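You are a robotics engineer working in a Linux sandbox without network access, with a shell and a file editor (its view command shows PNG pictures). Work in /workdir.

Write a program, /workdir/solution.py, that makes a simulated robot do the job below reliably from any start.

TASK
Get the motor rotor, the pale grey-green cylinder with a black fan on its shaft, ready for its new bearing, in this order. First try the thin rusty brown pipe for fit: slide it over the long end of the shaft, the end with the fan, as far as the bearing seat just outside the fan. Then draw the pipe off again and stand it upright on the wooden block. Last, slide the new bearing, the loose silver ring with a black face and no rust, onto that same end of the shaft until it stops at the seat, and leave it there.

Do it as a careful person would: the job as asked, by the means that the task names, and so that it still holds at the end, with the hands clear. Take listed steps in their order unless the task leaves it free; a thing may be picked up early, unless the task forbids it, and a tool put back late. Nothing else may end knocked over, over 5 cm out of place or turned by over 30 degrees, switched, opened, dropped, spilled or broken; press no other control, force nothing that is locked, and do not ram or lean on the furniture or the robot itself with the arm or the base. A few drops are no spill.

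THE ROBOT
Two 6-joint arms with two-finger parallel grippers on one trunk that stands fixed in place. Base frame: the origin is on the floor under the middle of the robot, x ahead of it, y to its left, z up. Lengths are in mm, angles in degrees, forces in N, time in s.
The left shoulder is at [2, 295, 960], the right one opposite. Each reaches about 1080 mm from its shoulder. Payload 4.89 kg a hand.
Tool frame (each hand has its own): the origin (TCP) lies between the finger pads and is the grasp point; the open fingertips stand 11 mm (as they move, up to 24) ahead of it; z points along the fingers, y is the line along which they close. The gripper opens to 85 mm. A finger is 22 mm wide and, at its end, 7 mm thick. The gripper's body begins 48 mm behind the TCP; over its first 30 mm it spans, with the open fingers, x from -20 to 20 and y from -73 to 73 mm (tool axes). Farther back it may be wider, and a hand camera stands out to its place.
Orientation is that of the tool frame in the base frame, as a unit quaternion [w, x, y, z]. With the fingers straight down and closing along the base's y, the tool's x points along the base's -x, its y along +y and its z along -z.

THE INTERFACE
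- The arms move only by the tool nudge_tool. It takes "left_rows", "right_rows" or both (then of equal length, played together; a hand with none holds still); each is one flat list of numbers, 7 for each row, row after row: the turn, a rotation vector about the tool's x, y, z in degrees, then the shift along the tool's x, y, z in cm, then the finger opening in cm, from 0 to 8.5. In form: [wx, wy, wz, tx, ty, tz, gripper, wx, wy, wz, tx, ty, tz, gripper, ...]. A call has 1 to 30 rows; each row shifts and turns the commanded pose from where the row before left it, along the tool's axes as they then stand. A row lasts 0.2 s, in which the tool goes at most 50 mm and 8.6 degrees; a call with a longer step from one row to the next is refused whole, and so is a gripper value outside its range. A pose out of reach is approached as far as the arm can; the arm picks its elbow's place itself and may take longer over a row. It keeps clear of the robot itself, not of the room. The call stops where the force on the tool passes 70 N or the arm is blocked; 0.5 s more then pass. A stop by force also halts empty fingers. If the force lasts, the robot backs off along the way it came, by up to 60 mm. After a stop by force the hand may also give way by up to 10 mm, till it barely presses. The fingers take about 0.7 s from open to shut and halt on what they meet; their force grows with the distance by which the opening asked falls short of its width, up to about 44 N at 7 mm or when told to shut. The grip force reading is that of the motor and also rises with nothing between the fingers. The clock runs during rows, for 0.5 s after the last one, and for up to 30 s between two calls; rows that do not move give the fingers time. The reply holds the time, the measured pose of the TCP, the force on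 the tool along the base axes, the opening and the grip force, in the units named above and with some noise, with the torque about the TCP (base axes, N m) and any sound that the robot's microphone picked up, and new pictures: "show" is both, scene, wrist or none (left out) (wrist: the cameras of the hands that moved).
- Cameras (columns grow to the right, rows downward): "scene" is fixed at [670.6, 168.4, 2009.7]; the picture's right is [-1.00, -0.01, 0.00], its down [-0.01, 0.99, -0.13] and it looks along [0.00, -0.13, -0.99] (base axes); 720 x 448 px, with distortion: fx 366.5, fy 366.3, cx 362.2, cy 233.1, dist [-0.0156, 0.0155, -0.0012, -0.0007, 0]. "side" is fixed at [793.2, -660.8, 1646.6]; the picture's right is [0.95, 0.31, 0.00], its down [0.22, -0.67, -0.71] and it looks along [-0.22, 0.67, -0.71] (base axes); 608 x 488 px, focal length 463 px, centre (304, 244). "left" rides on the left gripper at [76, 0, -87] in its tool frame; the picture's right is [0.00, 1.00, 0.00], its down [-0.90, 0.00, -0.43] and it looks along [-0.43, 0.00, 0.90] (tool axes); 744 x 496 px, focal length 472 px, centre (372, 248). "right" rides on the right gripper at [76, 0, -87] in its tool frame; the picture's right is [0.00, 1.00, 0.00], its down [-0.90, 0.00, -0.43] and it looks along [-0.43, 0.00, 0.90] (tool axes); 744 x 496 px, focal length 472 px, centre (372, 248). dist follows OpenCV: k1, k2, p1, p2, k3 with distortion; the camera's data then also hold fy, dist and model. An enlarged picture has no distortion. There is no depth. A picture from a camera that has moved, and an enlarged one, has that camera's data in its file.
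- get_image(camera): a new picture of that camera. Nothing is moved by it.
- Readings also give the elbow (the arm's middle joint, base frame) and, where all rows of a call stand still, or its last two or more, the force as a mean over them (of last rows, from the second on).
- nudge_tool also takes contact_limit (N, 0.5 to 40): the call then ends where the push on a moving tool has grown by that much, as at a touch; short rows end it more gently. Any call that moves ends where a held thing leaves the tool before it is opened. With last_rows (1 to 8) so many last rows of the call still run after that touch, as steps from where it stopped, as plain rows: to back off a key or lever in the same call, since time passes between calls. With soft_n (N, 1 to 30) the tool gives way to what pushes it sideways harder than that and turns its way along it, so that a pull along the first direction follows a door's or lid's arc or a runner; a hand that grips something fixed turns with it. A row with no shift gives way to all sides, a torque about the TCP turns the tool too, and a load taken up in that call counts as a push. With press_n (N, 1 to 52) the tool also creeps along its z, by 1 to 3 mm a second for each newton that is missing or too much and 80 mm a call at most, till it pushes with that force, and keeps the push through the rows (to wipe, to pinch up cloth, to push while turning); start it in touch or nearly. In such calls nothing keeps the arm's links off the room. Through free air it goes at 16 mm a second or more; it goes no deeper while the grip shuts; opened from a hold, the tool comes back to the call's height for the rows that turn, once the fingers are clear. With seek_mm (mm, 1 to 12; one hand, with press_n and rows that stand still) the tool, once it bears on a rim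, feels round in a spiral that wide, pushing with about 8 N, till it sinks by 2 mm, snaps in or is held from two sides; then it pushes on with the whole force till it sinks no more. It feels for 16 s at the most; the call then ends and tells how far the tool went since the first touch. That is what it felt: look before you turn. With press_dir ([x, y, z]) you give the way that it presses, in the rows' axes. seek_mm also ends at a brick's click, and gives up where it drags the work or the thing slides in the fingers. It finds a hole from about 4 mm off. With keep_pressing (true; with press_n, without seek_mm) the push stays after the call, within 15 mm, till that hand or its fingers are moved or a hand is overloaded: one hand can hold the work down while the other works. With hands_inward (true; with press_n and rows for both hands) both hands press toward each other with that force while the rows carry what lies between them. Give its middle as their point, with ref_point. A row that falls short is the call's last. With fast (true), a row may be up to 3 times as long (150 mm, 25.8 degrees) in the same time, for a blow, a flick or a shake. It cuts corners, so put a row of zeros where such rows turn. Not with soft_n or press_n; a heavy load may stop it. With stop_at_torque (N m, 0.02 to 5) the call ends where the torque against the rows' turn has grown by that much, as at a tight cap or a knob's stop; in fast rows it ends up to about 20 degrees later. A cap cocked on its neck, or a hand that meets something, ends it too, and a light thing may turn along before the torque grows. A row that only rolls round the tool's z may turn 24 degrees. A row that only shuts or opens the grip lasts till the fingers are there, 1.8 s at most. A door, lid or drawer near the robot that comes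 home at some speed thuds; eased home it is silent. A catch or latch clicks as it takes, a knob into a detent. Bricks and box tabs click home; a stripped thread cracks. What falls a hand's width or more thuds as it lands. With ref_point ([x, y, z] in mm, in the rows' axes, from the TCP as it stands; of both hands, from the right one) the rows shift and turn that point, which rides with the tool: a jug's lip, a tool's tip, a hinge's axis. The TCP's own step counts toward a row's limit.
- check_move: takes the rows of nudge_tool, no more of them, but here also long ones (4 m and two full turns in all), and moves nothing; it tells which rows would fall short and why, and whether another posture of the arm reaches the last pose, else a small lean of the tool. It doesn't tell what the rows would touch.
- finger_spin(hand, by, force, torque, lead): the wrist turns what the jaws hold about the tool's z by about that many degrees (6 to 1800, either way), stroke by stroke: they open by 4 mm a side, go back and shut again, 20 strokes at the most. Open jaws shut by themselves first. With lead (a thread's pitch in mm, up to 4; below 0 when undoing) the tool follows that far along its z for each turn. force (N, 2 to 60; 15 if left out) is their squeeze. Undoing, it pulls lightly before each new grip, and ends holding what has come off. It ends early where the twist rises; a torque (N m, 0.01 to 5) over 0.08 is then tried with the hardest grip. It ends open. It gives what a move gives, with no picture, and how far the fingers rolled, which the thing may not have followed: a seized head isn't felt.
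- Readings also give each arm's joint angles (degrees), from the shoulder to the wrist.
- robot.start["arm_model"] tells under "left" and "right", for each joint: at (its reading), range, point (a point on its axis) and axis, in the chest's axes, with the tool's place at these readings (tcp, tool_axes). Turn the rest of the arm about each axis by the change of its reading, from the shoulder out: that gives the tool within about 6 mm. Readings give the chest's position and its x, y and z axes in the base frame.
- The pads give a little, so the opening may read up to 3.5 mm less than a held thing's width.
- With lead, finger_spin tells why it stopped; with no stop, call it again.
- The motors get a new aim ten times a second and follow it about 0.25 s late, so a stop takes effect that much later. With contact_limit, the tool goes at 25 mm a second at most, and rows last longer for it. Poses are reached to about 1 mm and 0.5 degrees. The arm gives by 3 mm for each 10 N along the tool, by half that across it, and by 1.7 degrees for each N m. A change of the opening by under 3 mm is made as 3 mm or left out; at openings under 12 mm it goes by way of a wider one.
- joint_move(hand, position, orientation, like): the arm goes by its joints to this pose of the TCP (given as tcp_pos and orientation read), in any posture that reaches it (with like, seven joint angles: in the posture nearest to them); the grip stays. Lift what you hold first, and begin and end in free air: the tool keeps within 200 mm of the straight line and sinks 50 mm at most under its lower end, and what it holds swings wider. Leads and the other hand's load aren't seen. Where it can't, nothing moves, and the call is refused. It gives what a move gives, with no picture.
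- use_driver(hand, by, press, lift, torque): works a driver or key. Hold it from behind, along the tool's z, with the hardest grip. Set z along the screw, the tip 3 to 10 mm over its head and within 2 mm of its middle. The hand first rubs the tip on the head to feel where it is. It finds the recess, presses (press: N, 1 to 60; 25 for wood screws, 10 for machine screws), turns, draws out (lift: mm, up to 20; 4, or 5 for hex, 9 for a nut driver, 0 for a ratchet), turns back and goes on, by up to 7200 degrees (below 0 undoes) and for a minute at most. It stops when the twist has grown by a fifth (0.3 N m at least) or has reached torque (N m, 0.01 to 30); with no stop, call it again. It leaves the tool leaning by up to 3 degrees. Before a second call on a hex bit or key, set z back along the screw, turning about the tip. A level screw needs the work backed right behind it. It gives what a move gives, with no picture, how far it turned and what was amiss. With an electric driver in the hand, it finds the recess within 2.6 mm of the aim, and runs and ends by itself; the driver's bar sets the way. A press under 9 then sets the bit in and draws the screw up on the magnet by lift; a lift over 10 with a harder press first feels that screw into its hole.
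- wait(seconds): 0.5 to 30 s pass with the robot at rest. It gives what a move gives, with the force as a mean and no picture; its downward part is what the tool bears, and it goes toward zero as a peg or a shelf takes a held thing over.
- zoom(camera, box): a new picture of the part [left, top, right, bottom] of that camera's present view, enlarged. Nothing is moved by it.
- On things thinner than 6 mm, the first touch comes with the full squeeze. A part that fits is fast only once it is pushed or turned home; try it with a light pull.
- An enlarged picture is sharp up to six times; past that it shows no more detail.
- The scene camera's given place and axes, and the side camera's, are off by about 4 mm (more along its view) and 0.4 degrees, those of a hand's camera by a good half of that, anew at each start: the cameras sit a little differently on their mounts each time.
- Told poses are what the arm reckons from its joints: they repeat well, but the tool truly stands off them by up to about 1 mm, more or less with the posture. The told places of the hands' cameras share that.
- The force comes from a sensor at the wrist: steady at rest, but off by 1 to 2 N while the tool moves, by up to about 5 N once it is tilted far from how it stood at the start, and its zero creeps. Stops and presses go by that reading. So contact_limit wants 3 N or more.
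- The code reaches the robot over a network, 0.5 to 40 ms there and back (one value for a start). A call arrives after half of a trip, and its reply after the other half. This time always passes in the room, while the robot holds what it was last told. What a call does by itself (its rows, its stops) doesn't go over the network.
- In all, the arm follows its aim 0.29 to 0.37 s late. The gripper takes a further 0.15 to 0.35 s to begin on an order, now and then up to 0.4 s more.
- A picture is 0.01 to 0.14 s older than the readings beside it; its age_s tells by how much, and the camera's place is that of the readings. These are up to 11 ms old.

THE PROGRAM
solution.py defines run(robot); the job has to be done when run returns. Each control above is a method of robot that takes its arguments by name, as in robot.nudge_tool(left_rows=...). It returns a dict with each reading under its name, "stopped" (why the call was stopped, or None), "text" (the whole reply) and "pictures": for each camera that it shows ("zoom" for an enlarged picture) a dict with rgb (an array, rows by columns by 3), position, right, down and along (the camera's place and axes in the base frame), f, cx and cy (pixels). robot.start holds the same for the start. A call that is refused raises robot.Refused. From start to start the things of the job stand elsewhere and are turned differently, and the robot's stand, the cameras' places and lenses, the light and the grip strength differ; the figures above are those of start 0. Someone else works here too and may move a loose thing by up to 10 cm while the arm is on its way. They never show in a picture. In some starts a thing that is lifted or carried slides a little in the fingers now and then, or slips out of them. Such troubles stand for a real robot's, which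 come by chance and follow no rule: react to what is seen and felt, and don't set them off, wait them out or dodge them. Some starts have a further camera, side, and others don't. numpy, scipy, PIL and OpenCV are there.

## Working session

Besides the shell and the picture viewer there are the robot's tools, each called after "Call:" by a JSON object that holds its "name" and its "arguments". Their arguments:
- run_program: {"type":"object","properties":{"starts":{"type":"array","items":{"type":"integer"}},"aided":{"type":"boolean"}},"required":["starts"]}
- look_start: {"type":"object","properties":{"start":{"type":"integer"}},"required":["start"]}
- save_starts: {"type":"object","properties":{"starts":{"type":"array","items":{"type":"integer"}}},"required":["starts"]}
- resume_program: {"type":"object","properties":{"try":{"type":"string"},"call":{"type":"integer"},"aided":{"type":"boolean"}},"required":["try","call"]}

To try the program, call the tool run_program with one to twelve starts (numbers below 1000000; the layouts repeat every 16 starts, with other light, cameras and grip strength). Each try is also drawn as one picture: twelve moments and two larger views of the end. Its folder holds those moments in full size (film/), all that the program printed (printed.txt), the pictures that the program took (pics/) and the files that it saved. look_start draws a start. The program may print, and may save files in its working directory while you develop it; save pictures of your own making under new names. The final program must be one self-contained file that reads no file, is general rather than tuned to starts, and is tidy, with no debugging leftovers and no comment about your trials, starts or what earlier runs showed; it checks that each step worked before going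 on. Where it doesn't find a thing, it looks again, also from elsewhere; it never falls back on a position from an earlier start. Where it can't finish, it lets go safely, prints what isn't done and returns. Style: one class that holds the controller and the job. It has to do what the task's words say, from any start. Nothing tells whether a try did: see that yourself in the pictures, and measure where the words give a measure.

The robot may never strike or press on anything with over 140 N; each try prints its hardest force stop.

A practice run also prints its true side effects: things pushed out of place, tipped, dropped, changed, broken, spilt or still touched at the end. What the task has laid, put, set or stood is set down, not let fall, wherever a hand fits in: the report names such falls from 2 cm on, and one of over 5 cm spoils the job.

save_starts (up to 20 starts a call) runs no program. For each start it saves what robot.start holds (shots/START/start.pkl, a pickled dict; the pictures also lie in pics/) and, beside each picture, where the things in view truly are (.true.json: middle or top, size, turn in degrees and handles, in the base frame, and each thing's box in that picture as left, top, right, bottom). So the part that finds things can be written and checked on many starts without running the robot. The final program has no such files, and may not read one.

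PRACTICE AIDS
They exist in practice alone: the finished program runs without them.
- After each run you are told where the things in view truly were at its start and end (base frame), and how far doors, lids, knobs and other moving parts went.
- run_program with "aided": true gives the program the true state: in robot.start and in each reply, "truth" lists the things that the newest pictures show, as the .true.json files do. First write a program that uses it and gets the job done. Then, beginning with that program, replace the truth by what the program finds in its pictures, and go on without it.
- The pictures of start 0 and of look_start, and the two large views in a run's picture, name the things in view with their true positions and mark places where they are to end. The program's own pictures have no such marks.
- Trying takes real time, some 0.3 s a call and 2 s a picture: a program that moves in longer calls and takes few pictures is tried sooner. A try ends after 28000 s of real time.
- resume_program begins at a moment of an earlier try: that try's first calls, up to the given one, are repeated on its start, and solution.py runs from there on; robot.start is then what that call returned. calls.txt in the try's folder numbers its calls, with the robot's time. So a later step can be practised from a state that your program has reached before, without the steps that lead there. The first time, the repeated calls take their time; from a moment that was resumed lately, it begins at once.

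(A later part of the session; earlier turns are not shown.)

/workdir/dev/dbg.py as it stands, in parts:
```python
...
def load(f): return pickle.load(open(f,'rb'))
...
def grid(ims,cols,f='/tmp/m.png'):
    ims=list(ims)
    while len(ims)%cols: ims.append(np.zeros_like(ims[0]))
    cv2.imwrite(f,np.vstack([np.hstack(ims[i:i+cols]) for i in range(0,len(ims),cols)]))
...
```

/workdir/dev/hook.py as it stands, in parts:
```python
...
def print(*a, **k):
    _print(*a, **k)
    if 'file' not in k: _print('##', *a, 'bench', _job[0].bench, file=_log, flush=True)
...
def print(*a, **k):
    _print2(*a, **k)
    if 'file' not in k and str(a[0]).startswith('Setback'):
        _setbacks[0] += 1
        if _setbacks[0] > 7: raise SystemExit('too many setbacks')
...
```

```bash
cd /workdir; cut -c1-150 runs/015_start9/log.txt | grep -v "fit\|like" | sed 's/F=\[[^]]*\] //' | head -100
```

```text
   5.3 l travel<park<use n=18 at [419.7, 479.6, 1239.9] w=85.3 q=[-31, -18, 91, 72, 90, -31] 
   7.8 r travel<measure_bench<survey n=9 at [539.7, -320.1, 1239.9] w=85.3 q=[-4, -1, 77, 76, 90, -4] 
  11.7 r travel<measure_bench<survey n=10 at [539.8, -140.3, 1240.1] w=85.3 q=[16, 8, 67, 75, 90, 16] 
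  19.9 r travel<park<survey n=17 at [419.5, -480.7, 1240.2] w=85.3 q=[-31, -18, 90, 72, 90, -31] 
## Done: surveying the bench. bench 859.5
  24.8 r travel<look_at<look_at n=18 at [721.8, -297.9, 1109.1] w=85.3 q=[-1, 23, 67, 90, 90, -31] 
  31.0 r travel<look_at<look_at n=8 at [750.3, -162.7, 1124.8] w=85.3 q=[7, 22, 74, 114, 82, -22] 
  43.9 r travel<look_at<look_at n=9 at [674.9, -33.7, 1103.3] w=85.3 q=[22, 32, 55, 87, 90, -8] 
  52.9 r travel<pick<take n=14 at [699.2, -104.1, 942.7] w=59.8 q=[6, 31, 85, 115, 61, -90] 
  55.4 r move<pick<take n=1 at [699.3, -98.1, 935.3] w=59.8 q=[6, 31, 86, 117, 61, -89] 
  58.5 r feel<pick<take n=12 at [697.0, -76.5, 896.7] w=59.8 q=[8, 34, 88, 123, 61, -87] 
  61.6 r feel<just_off_bench<pick n=18 at [697.3, -76.3, 882.0] w=60.5 q=[8, 35, 88, 125, 61, -87] STOP stopped in row 13 (right h
  62.5 r move<pick<take n=1 at [696.0, -75.7, 887.9] w=60.5 q=[8, 35, 88, 124, 61, -87] 
  64.2 r set_fingers<pick<take n=1 at [696.1, -75.6, 888.3] w=24.1 q=[8, 35, 88, 125, 61, -87] 
  65.5 r move<pick<take n=3 at [696.6, -75.3, 933.0] w=24.1 q=[8, 32, 86, 119, 61, -87] 
  72.3 r travel<bring_to_shaft<slide_on n=17 at [841.1, -331.7, 948.7] w=24.1 q=[-10, 37, 75, 121, 67, -104] mouth [ -0.09 -12.27 
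  74.0 r feel<bring_to_shaft<slide_on n=5 at [840.6, -314.9, 946.1] w=24.1 q=[-9, 37, 76, 123, 67, -102] mouth [  0.39 -12.17  55.
  77.8 r move<pass_step<slide_on n=1 at [836.2, -317.1, 959.7] w=24.1 q=[-9, 36, 76, 121, 69, -102] mouth [-0.51 -0.08 59.7 ] 
  80.5 r feel<slide<pass_step n=10 at [836.0, -294.6, 956.5] w=24.1 q=[-7, 36, 76, 123, 70, -100] mouth [ 0.03 -0.38 37.15] 
  83.8 r feel<slide<pass_step n=13 at [836.8, -280.1, 952.9] w=24.1 q=[-6, 36, 76, 123, 69, -99] mouth [-0.01 -1.13 22.13] 
  85.9 r feel<slide<slide_home n=7 at [836.0, -263.9, 951.2] w=24.1 q=[-5, 37, 76, 124, 70, -98] mouth [-0.54  0.1   5.84] 
  90.1 r feel<slide<slide_home n=22 at [835.9, -246.4, 948.1] w=24.1 q=[-3, 37, 76, 126, 70, -96] mouth [  0.21  -0.28 -11.89] ST
  91.3 r feel<slide<slide_home n=7 at [836.0, -246.4, 948.1] w=24.1 q=[-3, 37, 76, 126, 70, -96] mouth [  0.23  -0.1  -11.94] STO
## Done: trying the pipe on the shaft. bench 859.5
  98.0 r feel<draw_off<stand_pipe n=20 at [836.1, -322.6, 959.6] w=24.1 q=[-9, 35, 76, 122, 68, -102] mouth [ 0.05 -1.04 64.9 ] 
 106.0 r travel<set_down<stand_pipe n=31 at [735.6, -317.6, 1019.5] w=24.1 q=[-18, 40, 62, 56, 43, 35] 
 109.1 r move<set_down<stand_pipe n=2 at [735.8, -316.9, 988.3] w=24.1 q=[-18, 41, 65, 60, 43, 36] 
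 112.2 r feel<set_down<stand_pipe n=16 at [735.8, -316.3, 973.5] w=24.1 q=[-18, 42, 66, 62, 43, 36] STOP stopped in row 13 (right h
 113.5 r set_fingers<let_go<set_down n=1 at [735.8, -316.3, 973.5] w=29.6 q=[-18, 42, 66, 62, 43, 36] 
 115.0 r set_fingers<let_go<set_down n=1 at [735.8, -316.3, 973.5] w=60.9 q=[-18, 42, 66, 62, 43, 36] 
 118.7 r feel<back_away<let_go n=15 at [751.6, -376.9, 1006.2] w=60.9 q=[-22, 45, 55, 51, 46, 32] 
## Done: standing the pipe on the block. bench 859.5
 124.9 r travel<look_at<look_at n=18 at [757.6, -84.3, 1125.6] w=85.3 q=[20, 33, 55, 101, 105, 49] 
 140.9 r travel<park<use n=24 at [420.5, -478.6, 1240.3] w=85.3 q=[-31, -18, 91, 73, 90, -31] 
 144.8 l travel<look_at<look_at n=16 at [681.8, 330.8, 1097.1] w=85.3 q=[-4, 17, 77, 94, 90, -34] 
 151.0 l travel<pick<take n=13 at [697.3, 271.3, 932.6] w=60.5 q=[14, 34, 82, 105, 127, -72] 
 153.6 l move<pick<take n=1 at [696.6, 280.2, 926.3] w=60.5 q=[13, 34, 83, 107, 127, -73] 
 156.6 l feel<pick<take n=12 at [697.9, 308.1, 890.2] w=60.5 q=[11, 35, 87, 114, 127, -76] 
 159.1 l feel<just_off_bench<pick n=17 at [698.1, 308.1, 880.3] w=60.5 q=[11, 36, 87, 115, 127, -76] STOP stopped in row 10 (left ha
 160.0 l move<pick<take n=1 at [697.1, 308.8, 884.9] w=60.5 q=[11, 36, 88, 115, 127, -76] 
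 162.1 l set_fingers<pick<take n=1 at [697.2, 308.9, 884.9] w=40.1 q=[11, 36, 88, 115, 127, -76] 
 163.4 l move<pick<take n=3 at [697.3, 309.1, 929.4] w=40.1 q=[11, 33, 85, 109, 127, -76] 
 170.6 l travel<set_down<take n=17 at [717.4, -64.2, 930.8] w=40.1 q=[37, 50, 58, 114, 128, -99] 
 173.7 l move<set_down<take n=2 at [716.2, -63.8, 900.8] w=40.1 q=[37, 51, 61, 118, 128, -100] 
 177.3 l feel<set_down<take n=17 at [715.7, -63.6, 884.6] w=40.1 q=[37, 52, 61, 119, 128, -100] STOP stopped in row 15 (left hand): 
 178.6 l set_fingers<let_go<set_down n=1 at [715.7, -63.6, 884.6] w=46.2 q=[37, 52, 61, 119, 128, -100] 
 179.8 l set_fingers<let_go<set_down n=1 at [715.6, -63.6, 884.6] w=60.5 q=[37, 52, 61, 119, 128, -100] 
 183.3 l feel<back_away<let_go n=14 at [685.2, -94.2, 939.4] w=60.5 q=[40, 49, 57, 110, 128, -96] 
 191.3 l travel<park<use n=31 at [420.0, 478.6, 1241.8] w=60.5 q=[-31, -18, 90, 72, 90, -31] 
 197.8 r travel<pick<take n=27 at [689.2, -30.1, 932.0] w=60.5 q=[33, 38, 80, 128, 127, -106] 
 200.3 r move<pick<take n=1 at [696.2, -36.7, 927.1] w=60.5 q=[32, 39, 80, 130, 127, -107] 
 203.4 r feel<pick<take n=12 at [715.9, -55.9, 891.8] w=60.5 q=[30, 42, 81, 134, 126, -109] 
 206.0 r feel<just_off_bench<pick n=18 at [715.9, -55.9, 882.2] w=60.5 q=[30, 43, 81, 136, 126, -109] STOP stopped in row 10 (right
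 206.9 r move<pick<take n=1 at [714.9, -56.2, 886.2] w=60.5 q=[30, 42, 81, 135, 127, -109] 
 209.1 r set_fingers<pick<take n=1 at [715.0, -56.2, 886.4] w=40.1 q=[30, 42, 81, 135, 127, -109] 
 210.3 r move<pick<take n=3 at [715.0, -56.2, 931.6] w=40.1 q=[30, 39, 80, 130, 127, -109] 
 214.2 r travel<bring_to_shaft<slide_on n=20 at [715.3, -57.0, 1004.6] w=0.7 q=[30, 35, 75, 122, 126, -109] STOP stopped in row 4 (
## Setback: the bearing has left the fingers. bench 859.5
 217.7 r feel<back_away<empty_hand n=14 at [684.8, -27.2, 1060.3] w=0.0 q=[33, 32, 71, 112, 127, -105] 
 223.1 r travel<look_at<look_at n=17 at [793.8, -211.4, 1124.2] w=85.3 q=[0, 28, 61, 100, 73, -58] 
 236.4 r travel<look_at<look_at n=9 at [673.6, -141.3, 1195.1] w=85.3 q=[7, 14, 71, 98, 74, -51] 
 243.6 r travel<pick<take n=15 at [704.1, -21.5, 933.5] w=59.8 q=[33, 44, 66, 108, 128, -86] 
 246.1 r move<pick<take n=1 at [707.8, -29.1, 927.5] w=59.8 q=[32, 44, 67, 110, 128, -87] 
 249.2 r feel<pick<take n=12 at [721.7, -53.7, 891.0] w=59.8 q=[30, 46, 70, 116, 128, -90] 
 251.7 r feel<just_off_bench<pick n=17 at [721.7, -53.7, 882.1] w=59.8 q=[30, 46, 71, 117, 128, -90] STOP stopped in row 10 (right h
 252.6 r move<pick<take n=1 at [721.6, -52.6, 886.1] w=59.8 q=[30, 46, 71, 117, 128, -90] 
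 254.6 r set_fingers<pick<take n=1 at [721.7, -52.6, 886.2] w=39.4 q=[30, 46, 71, 117, 128, -90] 
 255.9 r move<pick<take n=3 at [720.9, -53.1, 931.2] w=39.4 q=[30, 43, 68, 112, 128, -90] 
 263.3 r travel<bring_to_shaft<slide_on n=19 at [852.6, -276.5, 980.3] w=39.4 q=[-11, 53, 41, 72, 51, -100] 
 264.8 r feel<bring_to_shaft<slide_on n=4 at [852.8, -260.7, 977.1] w=39.4 q=[-10, 52, 42, 74, 50, -99] mouth [ 0.27 38.14 55.7 ] 
 269.0 r move<pass_step<slide_on n=2 at [842.0, -270.1, 943.5] w=39.4 q=[-10, 52, 49, 78, 50, -100] mouth [-0.02  0.37 60.31] 
 271.7 r feel<slide<pass_step n=10 at [841.7, -246.8, 938.4] w=39.4 q=[-9, 52, 50, 80, 50, -98] mouth [ 0.   -0.83 36.49] 
 275.0 r feel<slide<pass_step n=13 at [842.3, -232.7, 936.9] w=39.4 q=[-8, 52, 50, 83, 50, -97] mouth [ 0.56  0.02 22.38] 
 277.1 r feel<slide<slide_home n=7 at [841.5, -217.2, 934.0] w=39.4 q=[-7, 52, 51, 84, 49, -95] mouth [-0.12 -0.46  6.61] 
 279.5 r feel<slide<slide_home n=23 at [841.5, -211.0, 933.3] w=39.4 q=[-6, 52, 50, 84, 49, -95] mouth [-0.37  0.05  0.33] STOP st
 280.8 r feel<slide<slide_home n=17 at [841.5, -211.0, 933.2] w=39.4 q=[-6, 52, 50, 84, 49, -95] mouth [-0.34 -0.04  0.32] STOP st
 287.0 r feel<back_away<let_go n=15 at [852.8, -258.8, 983.3] w=59.8 q=[-10, 53, 41, 72, 50, -99] mouth [-0.47 42.89 55.81] 
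 292.6 r feel<slide<slide_home n=18 at [840.8, -228.6, 934.3] w=27.9 q=[-8, 51, 51, 84, 50, -96] mouth [-0.03 -0.39 17.64] 
 295.0 r feel<slide<slide_home n=22 at [840.9, -223.2, 933.1] w=27.9 q=[-7, 51, 52, 84, 49, -96] mouth [ 0.27 -0.41 12.07] STOP st
 296.2 r feel<slide<slide_home n=17 at [841.0, -223.2, 933.1] w=27.9 q=[-7, 51, 52, 84, 49, -96] mouth [ 0.36 -0.39 12.07] STOP st
 299.8 r feel<back_away<push_home n=14 at [852.1, -270.0, 982.7] w=27.9 q=[-10, 52, 42, 72, 50, -100] mouth [ 0.03 42.17 66.49] 
## Done: sliding the bearing to its seat. bench 859.5
 304.1 r travel<look_at<look_at n=10 at [739.4, -315.3, 1111.8] w=85.3 q=[-2, 25, 63, 89, 90, -92] 
 310.2 r travel<look_at<look_at n=8 at [683.8, -380.7, 1209.0] w=85.3 q=[-16, 11, 72, 88, 70, -76] 
## Done: seeing that the pipe still stands. bench 859.5
 318.1 r travel<park<withdraw n=14 at [420.5, -481.1, 1241.3] w=85.3 q=[-31, -18, 90, 72, 90, -31] 
```

```bash
cd /workdir; cat > dev/t18.py <<'E'
import sys; sys.path.insert(0,'/workdir/dev')
import main as M
from dbg import *
def unpack(v): return SimpleNamespace(**dict(v,rgb=cv2.imdecode(v['rgb'],1).astype(np.float32),hidden=cv2.imdecode(v['hidden'],0)))
if __name__=='__main__':
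    ims=[]
    for s,name,ks in ((1,'pipe',(0,1)),(6,'pipe',(0,1)),(8,'pipe',(1,)),(0,'bearing',(1,))):
        d=load(f'/workdir/runs/016_start{s}/drop_{name}.pkl'); print(s,d['truth'])
        for k in ks:
            if k<len(d['views']): ims.append(cv2.resize(unpack(d['views'][k]).rgb[:,:,::-1].astype(np.uint8),(500,333)))
    grid(ims,3)
E
OMP_NUM_THREADS=1 python3 dev/t18.py; grep -h DROP runs/016_start*/printed.txt | cut -c1-150
```

```text
1 [{'name': 'steel drift pipe', 'centre': [793.0, -303.0, 892.0], 'size': [28.0, 28.0, 135.0], 'yaw': -80.0, 'tilt': 73, 'foot_top_z': [853.0, 930.0]}]
6 [{'name': 'steel drift pipe', 'centre': [842.0, -368.0, 892.0], 'size': [28.0, 28.0, 135.0], 'yaw': -70.0, 'tilt': 73, 'foot_top_z': [856.0, 928.0]}]
8 [{'name': 'steel drift pipe', 'centre': [950.0, -571.0, 873.0], 'size': [28.0, 28.0, 135.0], 'yaw': 138.0, 'tilt': 89, 'foot_top_z': [854.0, 892.0]}]
0 [{'name': 'new bearing', 'centre': [850.0, 419.0, 866.0], 'size': [40.0, 40.0, 12.0], 'yaw': -67.0, 'tilt': 0, 'foot_top_z': [860.0, 872.0]}]
DROP pipe to block row 0/30 left at [  -6. -169.   67.] lies [   5. -132.] h 13.0 tilt 89 yaw -170.0
DROP bearing the bearing is not seen where it should be left at [-41. 631. -54.] lies [ 10. 606.] h 6.0 tilt 0 yaw -67.0
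DROP pipe to block row 12/30 left at [ -78. -143.   80.] lies [   2. -116.] h 32.0 tilt 73 yaw -80.0
DROP bearing to shaft row 14/18 left at [  1. -71.  76.] lies [-760. -433.] h -840.0 tilt 90 yaw -155.0
DROP pipe to shaft row 5/17 left at [-83. -21.  75.] lies [-90.  62.] h 13.0 tilt 89 yaw -174.0
DROP bearing to shaft row 12/21 left at [-37.  -7.  93.] lies [-1648. -1481.] h -840.0 tilt 90 yaw 125.0
DROP pipe to block row 24/31 left at [-106. -118.  125.] lies [-282. -245.] h -847.0 tilt 89 yaw 80.0
DROP bearing to shaft row 10/18 left at [-40. -12.  70.] lies [-76. -37.] h 6.0 tilt 180 yaw -82.0
DROP pipe to block row 4/31 left at [ -27. -165.   90.] lies [ -17. -128.] h 13.0 tilt 89 yaw -13.0
DROP bearing the bearing is not seen where it should be left at [-120.  128.  -57.] lies [-111.   57.] h 6.0 tilt 0 yaw -81.0
DROP pipe to block row 3/30 left at [ -28. -167.   66.] lies [  -9. -129.] h 13.0 tilt 89 yaw -102.0
DROP bearing the bearing is not seen where it should be left at [-41. 628. -55.] lies [ 22. 646.] h 6.0 tilt 0 yaw -58.0
DROP pipe to shaft row 3/17 left at [-105.   22.   73.] lies [-126.  114.] h 13.0 tilt 89 yaw -174.0
DROP bearing to shaft row 7/21 left at [-122.  243.   78.] lies [-116.  254.] h 6.0 tilt 0 yaw 50.0
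DROP pipe the pipe has left the fingers left at [-88. -11.  72.] lies [-109.   67.] h 13.0 tilt 89 yaw -173.0
DROP pipe to block row 12/31 left at [ -74. -146.  101.] lies [   1. -131.] h 32.0 tilt 73 yaw -70.0
DROP bearing to shaft row 8/18 left at [-58.  15.  66.] lies [-82. 175.] h 6.0 tilt 0 yaw 98.0
DROP pipe to shaft row 4/17 left at [-96.   1.  73.] lies [-112.   86.] h 13.0 tilt 89 yaw -176.0
DROP bearing to shaft row 15/21 left at [-10. -52.  98.] lies [-106.   -8.] h 6.0 tilt 180 yaw -138.0
DROP pipe to block row 20/25 left at [-104. -118.  101.] lies [  57. -335.] h 13.0 tilt 89 yaw 138.0
DROP bearing the fingers missed the bearing left at [-109.  723.  -55.] lies [-132.  633.] h 6.0 tilt 0 yaw 139.0
```

View /tmp/m.png

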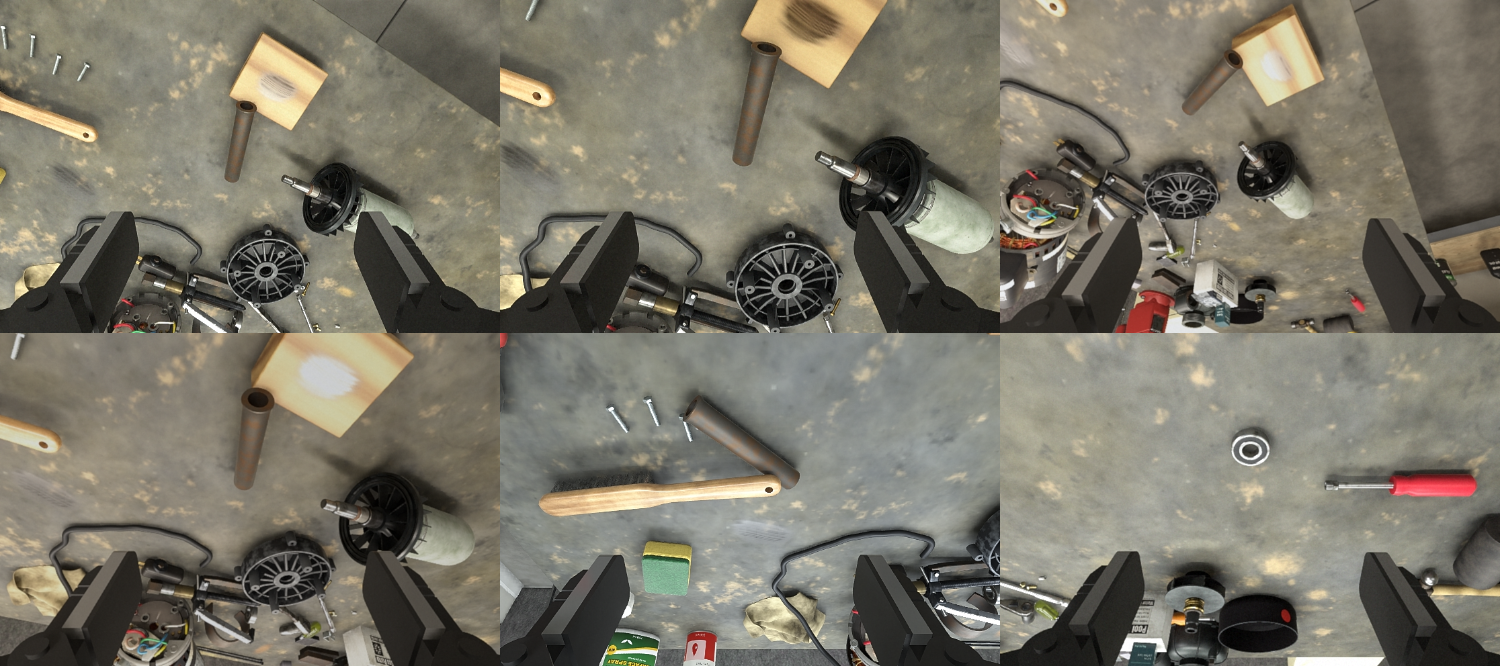

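```bash
cd /workdir; cp dev/main.py dev/main_v3.py; cat dev/kin.py
```

```text
# kinematic harness: runs the job's motion planning with perfect seeing and touch
import sys; sys.path.insert(0,'/workdir/dev')
import main as M, pickle, json, numpy as np
from main import *
from types import SimpleNamespace as NS
np.set_printoptions(precision=1, suppress=True, linewidth=170)
_plan=M.plan_of
M.plan_of=lambda *a: NS(image=np.zeros((2,2,3)))
M.mount_of=lambda p: np.eye(4)
class Kin(RotorJob):
    def __init__(s,start,world):
        super().__init__(NS(start=start,Refused=KeyError)); s.reading=dict(start); s.world=world; s.bench=860.0; s.notes=[]; s.t=0; s.carried=[]
        s.overview=view_of(start['pictures']['scene'])
    def put(s,tool):
        arm=s.arms[s.hand]; q=inverse(arm,tool,s.joints(s.hand))
        if q is None:
            q=inverse(arm,tool,arm.at)
            s.notes.append(f'IK {"jump" if q is not None else "fail"} {sys._getframe(2).f_code.co_name}<{sys._getframe(3).f_code.co_name} {tool[:3,3]}')
            if q is None: q=s.joints(s.hand)
        full=np.array(s.reading[s.hand+'_joint angles']); full[arm.moving]=q
        x,y,z,w=Rotation.from_matrix(tool[:3,:3]).as_quat()
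        s.reading.update({s.hand+'_joint angles':full,s.hand+'_tcp_pos':tool[:3,3],s.hand+'_orientation':[w,x,y,z]})
    def follow(s,path,**o):
        for p in path:
            s.put(p); s.t+=0.2
            if s.part is not None: s.carried.append((s.part.name,s.hand,(p@s.held)[:3,3],(p@s.held)[2,2]))
        s.t+=0.6
        s.reading[s.hand+'_width']=s.opening[s.hand] or s.target.width
        s.check_hold()
        if s.part is not None: s.world[s.part.name]=s.places[s.part.name]
        return False
    def view(s,box=None): return s.overview
    def fixed_view(s,c): return s.overview
    def enlarged(s,v,p): return v
    def measure_hold(s,v): pass
    def measure_bench(s): s.use('right'); s.travel(pose_of((540,-140,1240))@DOWNWARD)
    def survey(s): s.measure_bench(); s.park()
    def confirm(s,t,*a): return s.places[t.name]
    def find(s,t):
        s.target=t
        if s.look_at(carry(s.world[t.name],extent_of(t).mean(0)),UP) is None: raise RuntimeError('no look at '+t.name)
        s.places[t.name]=s.world[t.name]; return s.world[t.name]
    def just_off_bench(s,tool,width): return raised(tool,861.5-carry(tool,fingertips(width))[:,2].min())
    def pass_step(s): s.aim=np.zeros(2); s.move(s.at_shaft((0,0,CLEAR)))
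    def slide_home(s,z): s.slide(z,5)
    def feel(s,goal,stride,limit=4.0):
        down=sys._getframe(1).f_code.co_name in('set_down','put_back')
        s.follow(line(s.tool(),raised(goal,10) if down else goal,10)); return down
def world_of(n):
    t=json.load(open(f'/workdir/shots/{n}/pics/000_scene.true.json')); t=t if isinstance(t,list) else t.get('things',t)
    d={x['name']:np.array(x.get('centre') or x.get('top'),float) for x in t}
    seat=d['front bearing seat']
    return dict(rotor=frame_of(seat,(0,-.9866,.1633),UP),pipe=frame_of(seat+[-144,118+67.5,-50],(0,-1,.012),UP),block=pose_of(seat+[-100,-115,-24]),bearing=pose_of(d['new bearing']-[0,0,6]))
def start_of(n): return pickle.load(open(f'/workdir/shots/{n}/start.pkl','rb'))
def play(job,steps):
    for st in steps:
        try: getattr(job,st)()
        except RuntimeError as e: return f'{st}: {e}'
    return 'ok'
def describe(job):
    out=[]
    for key in (('pipe','right'),('bearing','left'),('bearing','right')):
        c=[x for x in job.carried if x[:2]==key]
        if c:
            P=np.array([x[2] for x in c]); out.append(f'{key[0][0]}{key[1][0]} n={len(c)} high={(P[:,2]>935).sum()} top={P[:,2].max()-860:.0f} from={P[0,:2].round()}')
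    return ' | '.join(out)
if __name__=='__main__':
    for n in map(int,sys.argv[1:]):
        job=Kin(start_of(n),world_of(n))
        print(n,play(job,['survey','try_pipe','stand_pipe','fit_bearing','stand_pipe','withdraw']),f't={job.t:.0f}',describe(job),job.notes[:3],flush=True)
```

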